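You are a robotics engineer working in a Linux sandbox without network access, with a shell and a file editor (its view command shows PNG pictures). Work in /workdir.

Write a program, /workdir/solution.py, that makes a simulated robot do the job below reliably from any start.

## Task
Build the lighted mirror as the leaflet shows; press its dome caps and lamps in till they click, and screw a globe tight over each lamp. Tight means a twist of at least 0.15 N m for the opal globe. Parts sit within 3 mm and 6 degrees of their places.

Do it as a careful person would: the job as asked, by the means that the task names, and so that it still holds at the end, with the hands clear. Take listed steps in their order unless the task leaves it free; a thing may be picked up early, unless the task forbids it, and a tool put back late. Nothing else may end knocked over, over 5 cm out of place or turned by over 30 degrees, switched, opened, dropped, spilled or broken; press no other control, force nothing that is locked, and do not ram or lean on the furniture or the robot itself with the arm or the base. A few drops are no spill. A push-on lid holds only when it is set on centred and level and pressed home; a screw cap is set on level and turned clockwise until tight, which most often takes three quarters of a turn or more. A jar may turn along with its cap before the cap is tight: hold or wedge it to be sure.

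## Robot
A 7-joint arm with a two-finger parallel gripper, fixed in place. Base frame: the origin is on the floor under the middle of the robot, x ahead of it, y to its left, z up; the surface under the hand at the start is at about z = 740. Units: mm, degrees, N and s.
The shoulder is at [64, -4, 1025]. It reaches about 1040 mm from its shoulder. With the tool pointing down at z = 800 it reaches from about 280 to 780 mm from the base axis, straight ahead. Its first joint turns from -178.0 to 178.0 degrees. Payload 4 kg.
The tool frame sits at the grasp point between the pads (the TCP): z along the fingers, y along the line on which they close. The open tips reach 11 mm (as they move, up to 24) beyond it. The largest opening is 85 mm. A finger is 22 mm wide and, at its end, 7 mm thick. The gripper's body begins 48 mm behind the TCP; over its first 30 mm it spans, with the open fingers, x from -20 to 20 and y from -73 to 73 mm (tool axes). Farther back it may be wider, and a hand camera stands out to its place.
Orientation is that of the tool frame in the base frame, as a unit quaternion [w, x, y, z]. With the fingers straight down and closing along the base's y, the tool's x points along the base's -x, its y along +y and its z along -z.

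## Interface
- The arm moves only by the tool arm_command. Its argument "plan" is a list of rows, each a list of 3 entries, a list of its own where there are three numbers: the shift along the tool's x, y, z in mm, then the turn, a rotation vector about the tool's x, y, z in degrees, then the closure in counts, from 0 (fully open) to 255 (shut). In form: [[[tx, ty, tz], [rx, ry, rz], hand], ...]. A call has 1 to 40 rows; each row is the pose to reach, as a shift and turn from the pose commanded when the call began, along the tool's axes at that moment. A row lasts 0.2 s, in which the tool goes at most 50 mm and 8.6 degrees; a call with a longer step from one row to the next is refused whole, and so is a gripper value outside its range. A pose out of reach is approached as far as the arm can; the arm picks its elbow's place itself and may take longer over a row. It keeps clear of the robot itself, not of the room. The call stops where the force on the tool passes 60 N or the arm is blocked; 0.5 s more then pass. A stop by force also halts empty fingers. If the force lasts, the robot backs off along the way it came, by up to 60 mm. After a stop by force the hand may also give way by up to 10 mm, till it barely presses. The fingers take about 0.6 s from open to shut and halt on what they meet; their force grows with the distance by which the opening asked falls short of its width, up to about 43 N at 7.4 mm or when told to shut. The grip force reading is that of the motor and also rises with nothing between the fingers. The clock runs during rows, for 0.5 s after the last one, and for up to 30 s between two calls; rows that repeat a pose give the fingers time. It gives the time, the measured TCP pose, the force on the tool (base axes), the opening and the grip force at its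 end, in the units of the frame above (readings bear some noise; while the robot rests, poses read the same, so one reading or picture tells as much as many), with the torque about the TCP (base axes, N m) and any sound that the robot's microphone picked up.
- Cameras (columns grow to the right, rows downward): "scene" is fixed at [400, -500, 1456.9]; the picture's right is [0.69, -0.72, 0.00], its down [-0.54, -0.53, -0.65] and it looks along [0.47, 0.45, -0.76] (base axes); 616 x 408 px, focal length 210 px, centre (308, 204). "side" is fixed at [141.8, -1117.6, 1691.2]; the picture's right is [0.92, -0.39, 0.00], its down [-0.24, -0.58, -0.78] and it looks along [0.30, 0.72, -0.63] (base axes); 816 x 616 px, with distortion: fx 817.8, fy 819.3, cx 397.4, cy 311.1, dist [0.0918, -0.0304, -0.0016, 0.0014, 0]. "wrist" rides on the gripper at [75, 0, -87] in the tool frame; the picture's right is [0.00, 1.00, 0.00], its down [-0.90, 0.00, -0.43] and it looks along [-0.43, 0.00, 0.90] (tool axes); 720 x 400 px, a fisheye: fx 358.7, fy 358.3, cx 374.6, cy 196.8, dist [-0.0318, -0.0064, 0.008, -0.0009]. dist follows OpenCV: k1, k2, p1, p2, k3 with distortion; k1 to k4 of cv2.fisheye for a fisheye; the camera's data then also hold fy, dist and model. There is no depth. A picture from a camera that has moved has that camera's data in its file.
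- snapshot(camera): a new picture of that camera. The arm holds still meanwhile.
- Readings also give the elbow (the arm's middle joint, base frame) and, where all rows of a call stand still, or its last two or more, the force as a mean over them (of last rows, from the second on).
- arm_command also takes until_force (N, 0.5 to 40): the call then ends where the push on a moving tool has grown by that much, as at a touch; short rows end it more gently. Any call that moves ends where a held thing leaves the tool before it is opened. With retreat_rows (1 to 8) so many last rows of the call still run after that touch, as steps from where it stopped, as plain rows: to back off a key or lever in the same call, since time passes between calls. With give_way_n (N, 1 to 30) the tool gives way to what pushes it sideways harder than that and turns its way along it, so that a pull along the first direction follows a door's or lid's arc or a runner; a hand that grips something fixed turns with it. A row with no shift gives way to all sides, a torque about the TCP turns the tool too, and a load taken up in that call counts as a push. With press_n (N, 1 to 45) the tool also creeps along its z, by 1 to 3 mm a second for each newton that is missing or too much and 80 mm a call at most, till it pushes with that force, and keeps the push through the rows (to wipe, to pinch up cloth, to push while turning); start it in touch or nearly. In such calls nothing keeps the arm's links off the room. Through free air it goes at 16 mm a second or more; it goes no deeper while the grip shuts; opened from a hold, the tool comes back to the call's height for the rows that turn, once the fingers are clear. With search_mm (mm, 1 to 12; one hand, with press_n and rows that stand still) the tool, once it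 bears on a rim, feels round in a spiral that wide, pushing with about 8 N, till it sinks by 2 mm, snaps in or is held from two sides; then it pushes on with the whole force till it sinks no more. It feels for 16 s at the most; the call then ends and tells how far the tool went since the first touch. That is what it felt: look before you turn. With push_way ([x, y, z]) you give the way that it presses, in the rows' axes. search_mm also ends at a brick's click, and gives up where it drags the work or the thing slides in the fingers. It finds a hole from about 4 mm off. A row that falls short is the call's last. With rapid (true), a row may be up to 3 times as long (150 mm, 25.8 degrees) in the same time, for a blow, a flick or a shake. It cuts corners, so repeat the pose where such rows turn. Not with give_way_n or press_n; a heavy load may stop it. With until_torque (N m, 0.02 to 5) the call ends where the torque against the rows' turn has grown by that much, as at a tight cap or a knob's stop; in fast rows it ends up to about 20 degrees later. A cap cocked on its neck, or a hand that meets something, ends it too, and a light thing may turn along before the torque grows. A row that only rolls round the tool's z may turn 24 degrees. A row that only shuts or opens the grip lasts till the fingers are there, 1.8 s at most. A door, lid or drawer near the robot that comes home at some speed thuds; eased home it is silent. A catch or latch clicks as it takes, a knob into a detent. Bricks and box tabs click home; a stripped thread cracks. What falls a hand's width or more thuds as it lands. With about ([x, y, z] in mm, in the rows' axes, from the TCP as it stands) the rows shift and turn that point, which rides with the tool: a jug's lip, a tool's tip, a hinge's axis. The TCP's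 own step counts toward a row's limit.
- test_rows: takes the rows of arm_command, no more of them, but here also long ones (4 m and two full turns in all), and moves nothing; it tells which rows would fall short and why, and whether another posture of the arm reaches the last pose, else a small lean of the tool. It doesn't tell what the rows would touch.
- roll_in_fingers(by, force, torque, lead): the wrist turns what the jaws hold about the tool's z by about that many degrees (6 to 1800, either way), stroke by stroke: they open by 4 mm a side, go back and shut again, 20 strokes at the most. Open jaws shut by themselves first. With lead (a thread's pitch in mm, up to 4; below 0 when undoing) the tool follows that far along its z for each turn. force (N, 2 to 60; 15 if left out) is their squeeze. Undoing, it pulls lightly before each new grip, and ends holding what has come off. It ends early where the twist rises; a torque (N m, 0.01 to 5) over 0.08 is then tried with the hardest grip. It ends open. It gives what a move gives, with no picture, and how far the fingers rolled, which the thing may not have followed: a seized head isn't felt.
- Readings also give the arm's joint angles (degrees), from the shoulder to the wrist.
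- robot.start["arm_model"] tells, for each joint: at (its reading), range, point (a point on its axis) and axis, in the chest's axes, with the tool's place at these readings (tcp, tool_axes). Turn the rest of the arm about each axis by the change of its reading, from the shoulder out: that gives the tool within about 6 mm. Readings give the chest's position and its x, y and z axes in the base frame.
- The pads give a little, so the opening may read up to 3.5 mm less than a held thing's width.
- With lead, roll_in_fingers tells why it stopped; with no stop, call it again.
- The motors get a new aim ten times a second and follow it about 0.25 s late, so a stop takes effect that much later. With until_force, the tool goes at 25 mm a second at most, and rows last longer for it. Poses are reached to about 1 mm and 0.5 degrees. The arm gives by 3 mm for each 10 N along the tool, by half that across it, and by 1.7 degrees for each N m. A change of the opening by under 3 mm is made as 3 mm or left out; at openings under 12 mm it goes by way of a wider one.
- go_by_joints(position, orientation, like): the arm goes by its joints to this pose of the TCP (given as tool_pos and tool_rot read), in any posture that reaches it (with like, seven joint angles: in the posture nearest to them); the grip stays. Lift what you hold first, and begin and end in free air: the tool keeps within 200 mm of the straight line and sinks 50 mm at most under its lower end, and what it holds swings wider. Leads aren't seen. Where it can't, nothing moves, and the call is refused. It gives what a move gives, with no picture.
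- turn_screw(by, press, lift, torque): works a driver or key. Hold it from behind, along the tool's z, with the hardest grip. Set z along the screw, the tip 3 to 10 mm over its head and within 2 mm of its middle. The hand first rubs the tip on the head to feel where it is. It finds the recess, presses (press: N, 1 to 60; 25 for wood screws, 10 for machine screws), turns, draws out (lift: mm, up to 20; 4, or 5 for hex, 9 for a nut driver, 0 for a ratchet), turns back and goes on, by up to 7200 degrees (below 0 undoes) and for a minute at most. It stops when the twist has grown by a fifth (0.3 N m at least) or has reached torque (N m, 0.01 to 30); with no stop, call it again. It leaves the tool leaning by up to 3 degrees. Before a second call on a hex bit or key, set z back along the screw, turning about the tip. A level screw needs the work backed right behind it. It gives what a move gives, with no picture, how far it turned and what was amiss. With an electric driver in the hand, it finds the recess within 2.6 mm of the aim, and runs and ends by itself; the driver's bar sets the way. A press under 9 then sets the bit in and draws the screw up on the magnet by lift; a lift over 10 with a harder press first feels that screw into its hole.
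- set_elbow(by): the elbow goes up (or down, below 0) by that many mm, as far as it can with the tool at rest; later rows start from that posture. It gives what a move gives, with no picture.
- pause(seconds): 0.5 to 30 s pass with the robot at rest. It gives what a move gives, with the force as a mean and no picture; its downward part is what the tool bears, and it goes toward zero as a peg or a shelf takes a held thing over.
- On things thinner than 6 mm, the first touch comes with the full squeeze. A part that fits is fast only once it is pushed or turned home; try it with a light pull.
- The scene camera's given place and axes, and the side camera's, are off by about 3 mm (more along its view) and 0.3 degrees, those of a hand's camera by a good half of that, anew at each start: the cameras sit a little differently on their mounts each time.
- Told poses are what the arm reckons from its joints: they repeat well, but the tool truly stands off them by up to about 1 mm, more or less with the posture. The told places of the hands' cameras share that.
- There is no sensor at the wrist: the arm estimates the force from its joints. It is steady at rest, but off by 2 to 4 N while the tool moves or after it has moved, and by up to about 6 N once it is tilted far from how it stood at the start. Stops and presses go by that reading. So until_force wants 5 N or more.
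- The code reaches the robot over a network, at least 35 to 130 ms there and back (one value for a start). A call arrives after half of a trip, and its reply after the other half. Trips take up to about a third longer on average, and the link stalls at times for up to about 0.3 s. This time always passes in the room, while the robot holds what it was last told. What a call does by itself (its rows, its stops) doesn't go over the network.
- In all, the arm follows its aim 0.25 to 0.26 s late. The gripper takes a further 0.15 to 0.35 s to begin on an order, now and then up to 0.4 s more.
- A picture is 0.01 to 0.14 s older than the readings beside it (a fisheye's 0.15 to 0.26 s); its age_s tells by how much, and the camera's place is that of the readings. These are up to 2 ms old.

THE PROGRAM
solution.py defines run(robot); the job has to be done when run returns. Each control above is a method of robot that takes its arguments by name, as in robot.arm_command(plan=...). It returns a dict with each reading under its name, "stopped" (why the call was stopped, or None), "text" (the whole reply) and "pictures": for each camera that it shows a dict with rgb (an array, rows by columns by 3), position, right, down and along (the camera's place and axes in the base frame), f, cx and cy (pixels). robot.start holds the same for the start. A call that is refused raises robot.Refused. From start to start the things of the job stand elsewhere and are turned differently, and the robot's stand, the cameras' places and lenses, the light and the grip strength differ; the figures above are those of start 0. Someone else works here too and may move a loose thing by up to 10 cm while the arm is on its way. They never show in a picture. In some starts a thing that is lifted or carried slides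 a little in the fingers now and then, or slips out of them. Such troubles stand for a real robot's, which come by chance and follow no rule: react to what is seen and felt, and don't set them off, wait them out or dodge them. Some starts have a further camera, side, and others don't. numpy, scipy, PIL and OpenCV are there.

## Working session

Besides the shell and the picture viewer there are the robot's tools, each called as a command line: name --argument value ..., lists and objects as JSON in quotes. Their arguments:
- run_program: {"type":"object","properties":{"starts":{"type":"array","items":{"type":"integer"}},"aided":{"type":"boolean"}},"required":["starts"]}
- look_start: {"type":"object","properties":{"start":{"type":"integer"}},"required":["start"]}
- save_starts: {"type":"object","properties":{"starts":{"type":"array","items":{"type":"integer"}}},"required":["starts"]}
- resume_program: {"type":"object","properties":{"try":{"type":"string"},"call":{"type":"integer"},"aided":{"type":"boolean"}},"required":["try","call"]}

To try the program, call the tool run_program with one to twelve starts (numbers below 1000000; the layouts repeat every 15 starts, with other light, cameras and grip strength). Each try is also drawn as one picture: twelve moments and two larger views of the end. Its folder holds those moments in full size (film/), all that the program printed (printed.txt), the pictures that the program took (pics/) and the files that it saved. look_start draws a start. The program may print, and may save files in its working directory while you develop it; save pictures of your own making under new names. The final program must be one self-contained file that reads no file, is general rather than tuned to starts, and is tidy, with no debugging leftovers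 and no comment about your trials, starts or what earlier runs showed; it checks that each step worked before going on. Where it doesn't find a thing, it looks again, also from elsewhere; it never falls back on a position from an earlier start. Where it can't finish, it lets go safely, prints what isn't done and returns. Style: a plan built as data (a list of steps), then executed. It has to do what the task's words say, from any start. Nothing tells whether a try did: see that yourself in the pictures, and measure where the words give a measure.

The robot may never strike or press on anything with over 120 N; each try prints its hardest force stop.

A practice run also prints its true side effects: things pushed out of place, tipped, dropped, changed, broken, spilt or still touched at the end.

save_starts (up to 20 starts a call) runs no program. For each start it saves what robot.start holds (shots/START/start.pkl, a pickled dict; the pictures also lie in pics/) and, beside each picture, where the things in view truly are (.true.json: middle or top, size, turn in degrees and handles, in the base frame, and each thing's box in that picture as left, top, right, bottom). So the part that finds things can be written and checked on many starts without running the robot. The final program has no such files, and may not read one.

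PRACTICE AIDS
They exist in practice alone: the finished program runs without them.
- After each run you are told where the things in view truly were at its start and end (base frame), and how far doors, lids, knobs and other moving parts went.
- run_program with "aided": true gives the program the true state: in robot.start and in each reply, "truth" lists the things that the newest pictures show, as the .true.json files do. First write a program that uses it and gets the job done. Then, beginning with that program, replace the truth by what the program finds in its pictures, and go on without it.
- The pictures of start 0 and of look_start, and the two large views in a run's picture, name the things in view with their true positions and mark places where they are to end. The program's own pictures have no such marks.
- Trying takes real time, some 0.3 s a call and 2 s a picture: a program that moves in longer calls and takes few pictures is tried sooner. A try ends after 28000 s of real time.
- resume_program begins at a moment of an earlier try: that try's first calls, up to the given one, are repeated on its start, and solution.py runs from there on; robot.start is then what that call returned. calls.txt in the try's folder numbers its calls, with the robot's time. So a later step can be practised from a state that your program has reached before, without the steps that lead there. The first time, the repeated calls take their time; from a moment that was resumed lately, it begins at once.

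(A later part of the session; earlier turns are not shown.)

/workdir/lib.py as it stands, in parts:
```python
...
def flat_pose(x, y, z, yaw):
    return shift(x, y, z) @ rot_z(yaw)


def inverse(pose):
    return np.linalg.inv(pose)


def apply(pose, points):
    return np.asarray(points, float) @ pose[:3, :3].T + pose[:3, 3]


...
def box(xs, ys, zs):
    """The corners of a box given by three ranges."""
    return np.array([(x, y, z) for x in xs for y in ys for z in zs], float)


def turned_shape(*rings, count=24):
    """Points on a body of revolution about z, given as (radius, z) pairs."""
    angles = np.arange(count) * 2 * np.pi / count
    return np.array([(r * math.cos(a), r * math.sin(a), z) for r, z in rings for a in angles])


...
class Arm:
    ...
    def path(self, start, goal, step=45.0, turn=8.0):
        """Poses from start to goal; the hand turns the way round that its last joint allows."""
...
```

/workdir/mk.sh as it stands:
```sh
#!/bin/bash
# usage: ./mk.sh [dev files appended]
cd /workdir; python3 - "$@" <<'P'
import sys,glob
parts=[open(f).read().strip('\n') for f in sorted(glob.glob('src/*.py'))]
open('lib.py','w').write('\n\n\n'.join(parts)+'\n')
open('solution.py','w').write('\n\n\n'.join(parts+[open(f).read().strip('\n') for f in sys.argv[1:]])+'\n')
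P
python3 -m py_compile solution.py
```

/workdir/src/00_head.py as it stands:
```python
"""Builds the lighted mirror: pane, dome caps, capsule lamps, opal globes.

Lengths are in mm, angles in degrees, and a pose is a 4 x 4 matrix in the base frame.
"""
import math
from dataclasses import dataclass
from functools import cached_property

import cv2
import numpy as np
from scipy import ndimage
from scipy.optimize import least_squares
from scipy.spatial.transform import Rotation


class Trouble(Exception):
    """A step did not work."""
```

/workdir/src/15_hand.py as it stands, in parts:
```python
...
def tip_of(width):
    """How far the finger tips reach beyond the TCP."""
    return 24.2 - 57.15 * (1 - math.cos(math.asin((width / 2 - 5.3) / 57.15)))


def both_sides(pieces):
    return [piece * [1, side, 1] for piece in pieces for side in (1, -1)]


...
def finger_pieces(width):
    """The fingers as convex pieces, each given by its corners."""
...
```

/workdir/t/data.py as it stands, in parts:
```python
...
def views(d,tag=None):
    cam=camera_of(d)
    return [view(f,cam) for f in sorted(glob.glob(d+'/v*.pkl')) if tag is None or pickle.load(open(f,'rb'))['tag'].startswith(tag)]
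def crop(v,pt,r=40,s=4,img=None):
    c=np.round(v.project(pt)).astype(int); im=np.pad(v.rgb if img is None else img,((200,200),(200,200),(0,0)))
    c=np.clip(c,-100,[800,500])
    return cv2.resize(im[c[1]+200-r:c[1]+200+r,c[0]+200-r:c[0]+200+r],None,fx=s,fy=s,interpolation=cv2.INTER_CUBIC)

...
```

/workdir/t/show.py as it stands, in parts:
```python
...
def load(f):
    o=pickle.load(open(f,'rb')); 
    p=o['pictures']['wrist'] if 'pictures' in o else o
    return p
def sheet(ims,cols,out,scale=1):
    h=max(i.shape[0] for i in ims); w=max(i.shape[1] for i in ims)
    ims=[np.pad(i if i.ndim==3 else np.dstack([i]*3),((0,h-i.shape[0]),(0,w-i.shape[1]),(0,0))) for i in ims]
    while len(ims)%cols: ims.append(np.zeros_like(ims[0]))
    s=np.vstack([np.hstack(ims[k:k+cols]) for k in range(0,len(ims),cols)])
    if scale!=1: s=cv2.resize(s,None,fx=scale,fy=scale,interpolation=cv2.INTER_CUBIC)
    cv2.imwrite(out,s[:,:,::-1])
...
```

View /workdir/v/a.png

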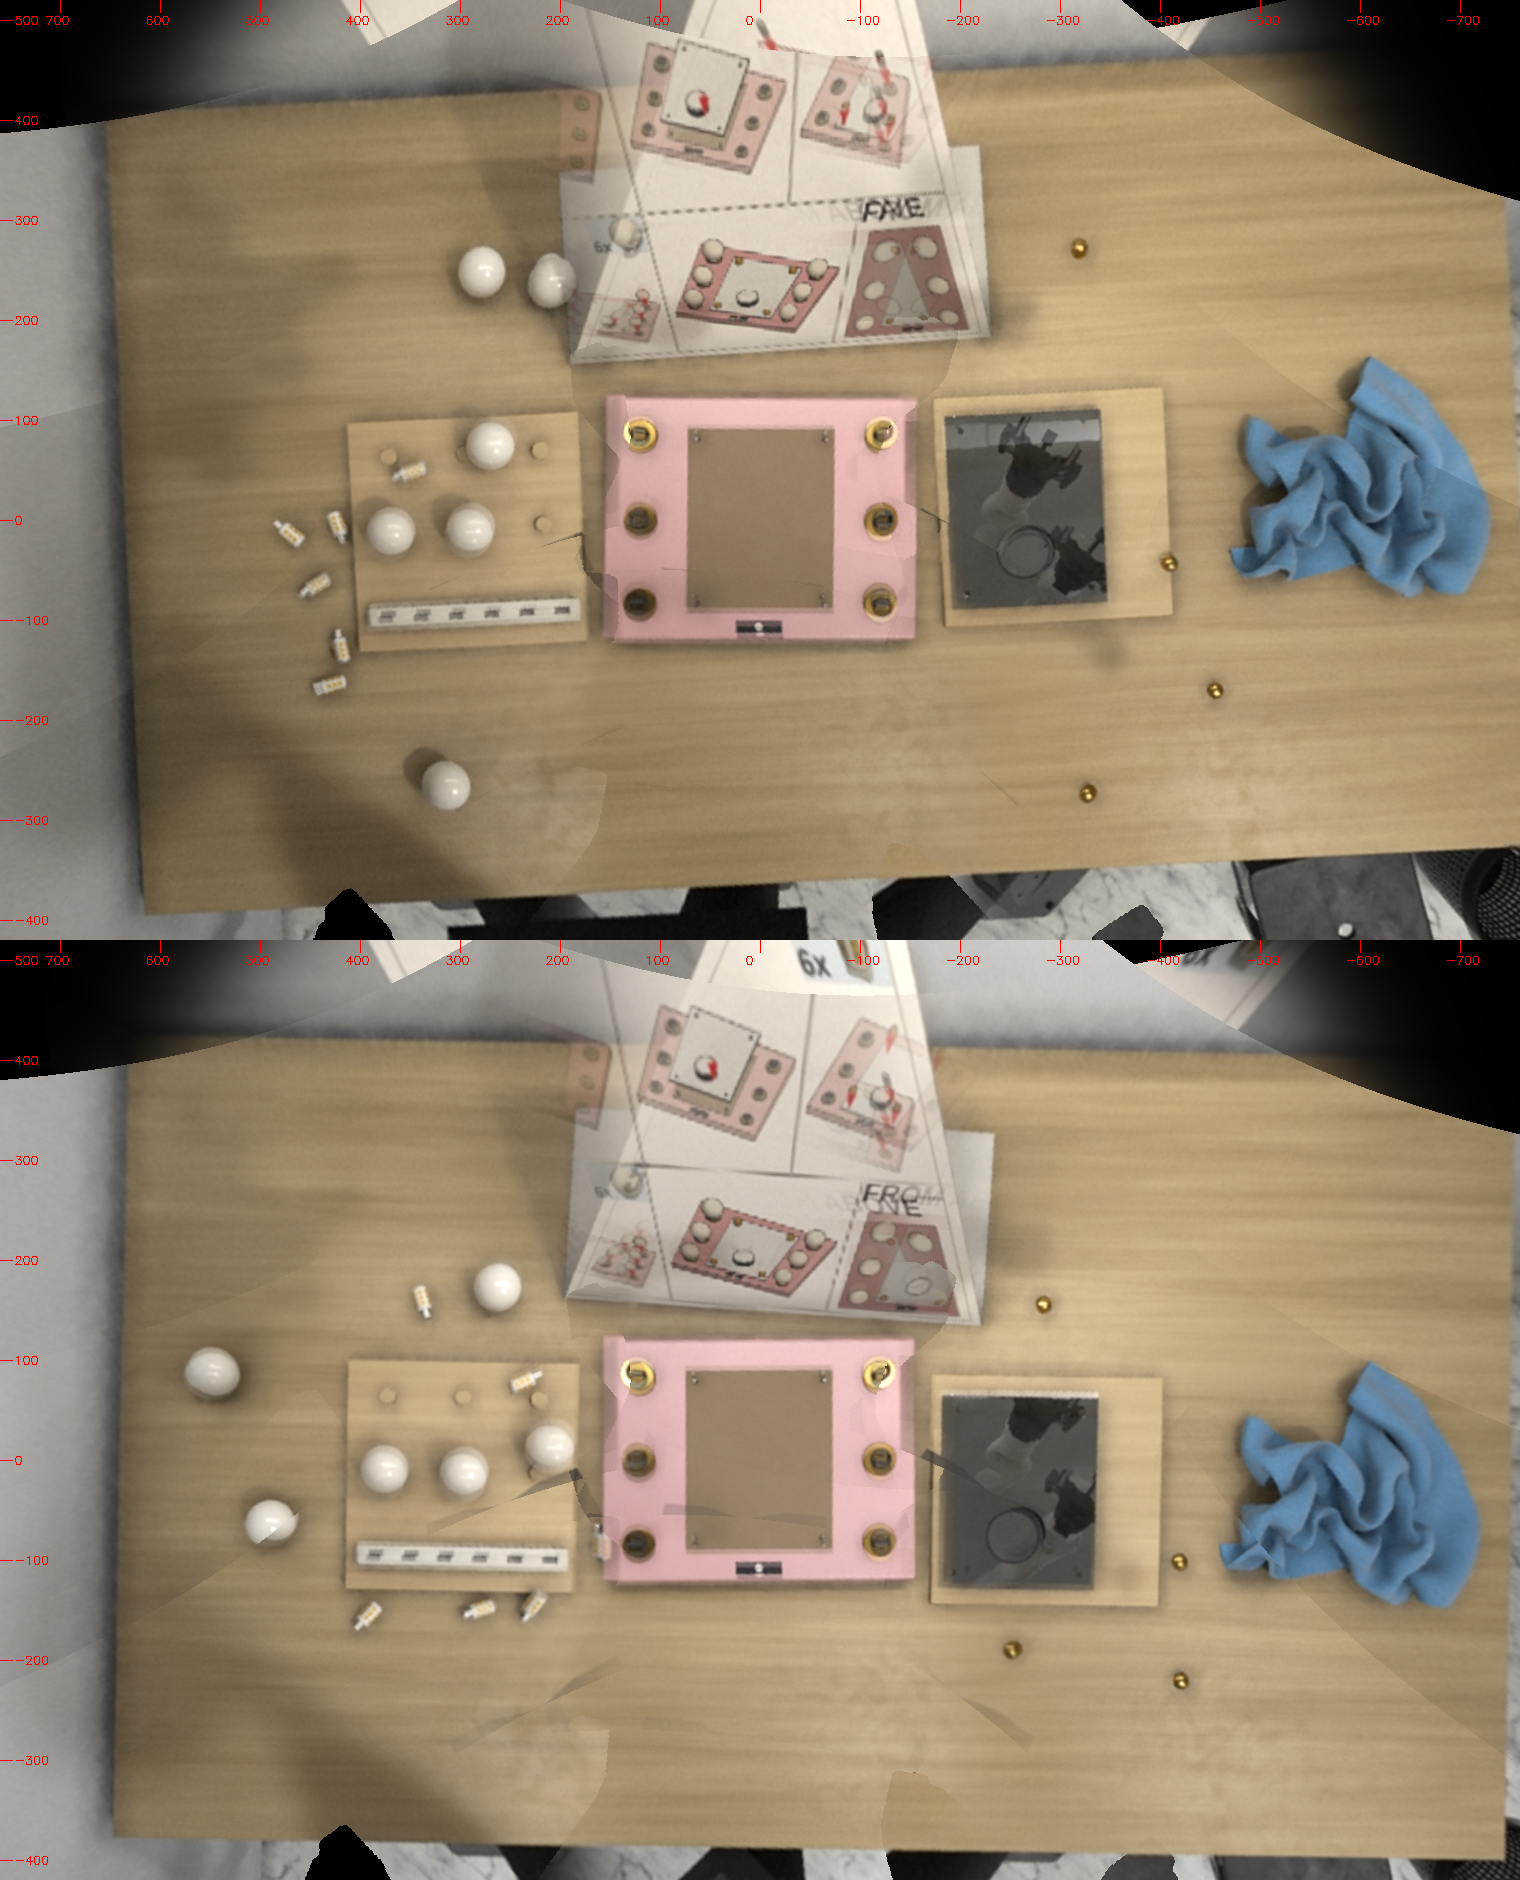

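```bash
cd /workdir; python3 - <<'P'
import json,glob,pickle,numpy as np,sys
sys.path.insert(0,'.')
from lib import *
np.set_printoptions(precision=0,suppress=True,linewidth=200)
for s in range(15):
    T={}
    for f in glob.glob(f'shots/{s}/pics/*.true.json'):
        j=json.load(open(f))
        for t in (j if isinstance(j,list) else j.get('things',j)):
            T[(t['name'],tuple(t.get('centre',t.get('top',[]))))]=t
    fr=[t for t in T.values() if 'frame' in t['name']][0]
    F=flat_pose(fr['centre'][0],fr['centre'][1],740,fr['yaw']+90)
    st=pickle.load(open(f'shots/{s}/start.pkl','rb'))
    print(s,'frame',fr['centre'][:2],fr['yaw']+90,'base',apply(inverse(F),[60,0,740])[:2],'tool',st['tool_pos'])
    for k in('pane','cap','lamp','globe'):
        print('   ',k,' '.join('(%d,%d,%d%s)'%(*apply(inverse(F),t['centre']),'' if t['tilt']==(90 if k=='lamp' else 0) else ' T%d'%t['tilt']) for t in T.values() if k+'$' in t['name']+'$'))
P
```

```text
0 frame [619.0, -105.0] 0.0 base [-559.  105.] tool [301.9, 318.5, 1083.1]
    pane (-24,-265,27)
    cap (67,-438,7) (146,-312,7) (-198,-396,7) (201,-239,7)
    lamp (147,298,7) (3,443,7) (73,434,7) (-168,79,7) (138,349,7) (-122,418,15)
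    globe (-7,377,31) (-6,303,31) (-182,185,23) (-36,224,31)
1 frame [596.0, -106.0] 0.0 base [-536.  106.] tool [459.3, -52.7, 1020.4]
    pane (-1,-264,27)
    cap (-10,-450,7) (-123,-438,7) (-209,-149,7) (206,-258,7)
    lamp (84,323,15) (140,210,7) (-104,428,7) (-125,298,7) (26,439,7) (-120,391,11 T109)
    globe (9,370,31) (9,296,31) (97,198,31) (101,409,31)
2 frame [600.0, -5.0] 0.0 base [-540.    5.] tool [473.0, -111.2, 1027.3]
    pane (-5,-265,27)
    cap (19,-389,15) (-181,-252,7) (1,-475,7) (-191,-192,7)
    lamp (-171,217,7) (-81,170,11 T110) (-128,310,7) (28,457,7) (-160,266,7) (72,332,15)
    globe (5,369,31) (5,295,31) (-68,477,23) (-244,282,23)
3 frame [649.0, -152.0] 5.0 base [-574.  203.] tool [459.4, -13.5, 1040.6]
    pane (-10,-269,27)
    cap (65,-380,15) (-230,-389,7) (-232,-123,7) (-140,-444,7)
    lamp (109,331,15) (-141,385,7) (-62,450,7) (-125,273,7) (-73,334,15) (-106,382,7)
    globe (37,364,31) (31,290,31) (-240,255,23) (-260,165,23)
4 frame [622.0, -196.0] -1.0 base [-565.  186.] tool [478.8, -257.2, 1002.5]
    pane (-22,-274,27)
    cap (-206,-303,7) (207,-351,7) (-167,-143,7) (91,-453,7)
    lamp (-83,198,15) (108,262,7) (151,225,7) (-161,199,7) (-12,187,15) (106,308,7)
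    globe (-23,359,31) (-21,285,31) (167,397,23) (-261,400,23)
5 frame [433.0, -444.0] -44.0 base [-577.   60.] tool [241.3, -386.6, 1054.5]
    pane (-29,-261,27)
    cap (-189,-254,7) (154,-285,7) (-102,-420,7) (-220,-421,7)
    lamp (-143,230,11 T72) (157,335,7) (80,236,15) (-147,282,7) (-81,157,7) (-155,393,7)
    globe (-9,372,31) (-9,297,31) (16,217,31) (85,535,21 T67)
6 frame [595.0, -60.0] -2.0 base [-537.   41.] tool [351.0, -296.9, 1084.5]
    pane (9,-259,27)
    cap (-146,-298,7) (29,-362,15) (-32,-431,7) (131,-429,7)
    lamp (-164,338,7) (-63,172,11 T109) (-73,446,7) (-139,210,7) (81,436,7) (-106,358,15)
    globe (-3,374,31) (0,300,31) (-224,131,23) (-17,491,23)
7 frame [569.0, -104.0] 0.0 base [-509.  104.] tool [515.7, 171.8, 1000.9]
    pane (40,-268,27)
    cap (-102,-268,7 T180) (43,-371,15) (-126,-460,7) (169,-346,7)
    lamp (122,324,15) (-126,287,7) (186,337,7) (-68,445,7) (187,268,7) (84,313,15)
    globe (36,368,31) (36,294,31) (-222,260,23) (130,400,31)
8 frame [600.0, 45.0] 0.0 base [-540.  -45.] tool [265.2, 347.1, 1071.6]
    pane (-4,-269,27)
    cap (-197,-279,7) (-179,-163,7) (-98,-397,15) (-206,-440,7)
    lamp (-127,195,7) (14,479,7) (76,192,15) (-134,242,7) (-112,341,15) (-167,408,7)
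    globe (5,369,31) (5,295,31) (108,284,31) (174,364,23)
9 frame [600.0, 45.0] 0.0 base [-540.  -45.] tool [244.9, 342.1, 1067.0]
    pane (7,-295,27)
    cap (-177,-137,7) (-130,-465,7) (-188,-401,7) (-209,-182,7)
    lamp (-12,246,15) (-53,321,15) (-93,185,15) (-145,26,7) (-139,348,7) (177,329,7)
    globe (5,369,31) (5,295,31) (-268,363,23) (119,468,23)
10 frame [600.0, -5.0] 0.0 base [-540.    5.] tool [427.8, 168.1, 1049.2]
    pane (-5,-265,27)
    cap (206,-303,7) (-150,-467,7) (-174,-138,7) (-142,-418,7)
    lamp (-47,284,15) (-12,272,15) (-155,400,7) (-143,373,7) (-142,63,7) (-137,294,7)
    globe (5,369,31) (5,295,31) (270,226,23) (237,367,23)
11 frame [569.0, 41.0] 2.0 base [-510.  -23.] tool [501.6, -209.3, 1000.2]
    pane (16,-261,27)
    cap (151,-183,7) (-6,-436,7) (-170,-195,7) (240,-329,7)
    lamp (93,183,15) (34,186,15) (-77,427,7) (25,248,15) (-96,355,7) (162,185,7)
    globe (48,371,31) (46,297,31) (284,277,23) (-21,481,23)
12 frame [600.0, 45.0] 0.0 base [-540.  -45.] tool [316.9, 339.5, 1074.6]
    pane (-5,-265,27)
    cap (-179,-254,7) (44,-464,7) (-97,-493,7) (74,-426,7)
    lamp (-102,254,15) (90,385,15) (139,283,7) (-153,260,7) (-144,365,7) (-147,77,7)
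    globe (5,369,31) (5,295,31) (0,195,31) (-238,145,23)
13 frame [564.0, -111.0] -1.0 base [-506.  102.] tool [424.7, 175.3, 1062.0]
    pane (41,-268,27)
    cap (-186,-305,7) (76,-388,15) (-63,-375,15) (-100,-301,7)
    lamp (267,285,7) (105,400,15) (193,408,7) (-110,284,7) (106,158,7) (-72,282,15)
    globe (34,375,31) (35,301,31) (113,254,31) (12,466,23)
14 frame [597.0, -103.0] -3.0 base [-542.   75.] tool [476.2, 262.1, 1011.5]
    pane (11,-266,27)
    cap (-170,-454,7) (-273,-327,7) (-42,-406,15) (270,-317,7)
    lamp (-127,419,7) (-12,469,7) (-8,421,7) (-165,429,7) (-67,445,7) (46,349,15)
    globe (-11,366,31) (-7,293,31) (230,214,21 T67) (237,280,23)
```

```bash
cd /workdir; cat > src/05_sizes.py <<'E'
# ---------------------------------------------------------------- sizes

UPPER_ARM, FOREARM, WRIST_TO_TCP = 420.8, 314.3, 309.5
PAD_HALF, PAD_LENGTH = 11.0, 37.5
LENS_RADIUS = 1.0                       # of the fisheye's image circle, in focal lengths
PITCHES = np.arange(-45, 61, 7.5)       # at which the hand can work close to the table

# The frame's axes: x away from the switch, z up from the table.
TABLE_GUESS = 740.0
FRAME_HALF, FRAME_TOP, PANEL_HALF = (120, 150), 22.0, (90.1, 70.1)
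PINS = [(80, 60), (80, -60), (-80, 60), (-80, -60)]
SOCKETS = [(82, -114), (82, 114), (0, -114), (0, 114), (-82, -114), (-82, 114)]
PIN_TOP = SOCKET_TOP = 34.0
SEAT_HEIGHT = 26.0                      # of the foot of a cap, lamp or globe that is home
PANE_HALF, PANE_THICK = (95, 75), 4.0
BOSS_AT, BOSS_RADIUS, BOSS_TOP = -41.0, 24.8, 22.0
BOARD_HALF, BOARD_TOP = (114, 114), 8.0
RACK_HALF, RACK_TOP, RACK_TO_TRAY = (9.2, 102.3), 20.0, 81.0
PEGS = [(x, y) for x in (4, 78) for y in (-74, 0, 74)]
LEAFLET_HALF, LEAFLET_LENGTH, LEAFLET_LEAN = (95, 208), 300.0, 30.0
THREAD_PITCH, THREAD_ANGLE = 2.0, 1090.0

# Tints: how much more red and blue than the wood a thing holds.
WHITE, PINK, GOLD, YELLOW = (-0.09, 0.22), (0.07, 0.29), (0.15, -0.4), (0.10, -0.47)
E
cat >> src/15_hand.py <<'E'


BODY = [box((-20, 20), (-43, 43), (-48, -78)),
        turned_shape((42, -78), (42, -150), count=12),
        box((-56, 0), (-25, 25), (-85, -125)),
        box((0, 97), (-22, 22), (-84, -120)),
        box((0, 80), (-47, 47), (-135, -175)),
        turned_shape((47, -150), (47, -360), count=8)]


def dotted(pieces, spacing):
    """Points all over convex pieces, no two in one cube of the spacing's size."""
    shares = np.linspace(0, 1, 25)[:, None, None, None]
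    points = np.vstack(list(pieces) + [(p[:, None] * shares + p * (1 - shares)).reshape(-1, 3) for p in pieces])
    return points[np.unique(np.round(points / spacing), axis=0, return_index=True)[1]]


@lru_cache(maxsize=None)
def hand_points(width):
    """Points on the finger tips, and on all the rest of the hand."""
    tip = tip_of(width)
    full_pads = both_sides([box((-PAD_HALF, PAD_HALF), (width / 2, width / 2 + 7), (tip, tip - PAD_LENGTH))])
    pieces = finger_pieces(width)
    return dotted(full_pads + pieces[2:4], 3.5), np.vstack([dotted(pieces[4:], 10), dotted(BODY, 20)])
E
sed -i 's/from functools import cached_property/from functools import cached_property, lru_cache/' src/00_head.py
./mk.sh; python3 - <<'P'
from t.data import *
print([len(x) for x in hand_points(30)])
ims=[]
for d,tag,k in(('runs/008_start5','survey',4),('runs/008_start5','pads',1),('runs/008_start5','pads',2),('runs/008_start14','survey',4)):
    v=views(d,tag)[k]; im=v.rgb.copy(); im[v.clear==0]=im[v.clear==0]*0.6+np.array([0,70,0]); ims.append(im)
sheet(ims,2,'v/a.png')
ims=[]
for s in(5,7,14):
    for v in views(f'runs/008_start{s}','part cap'):
        ims.append(crop(v,np.array(v.tag.split()[2:],float),24,4))
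sheet(ims,8,'v/b.png')
P
```

```text
[710, 751]
```

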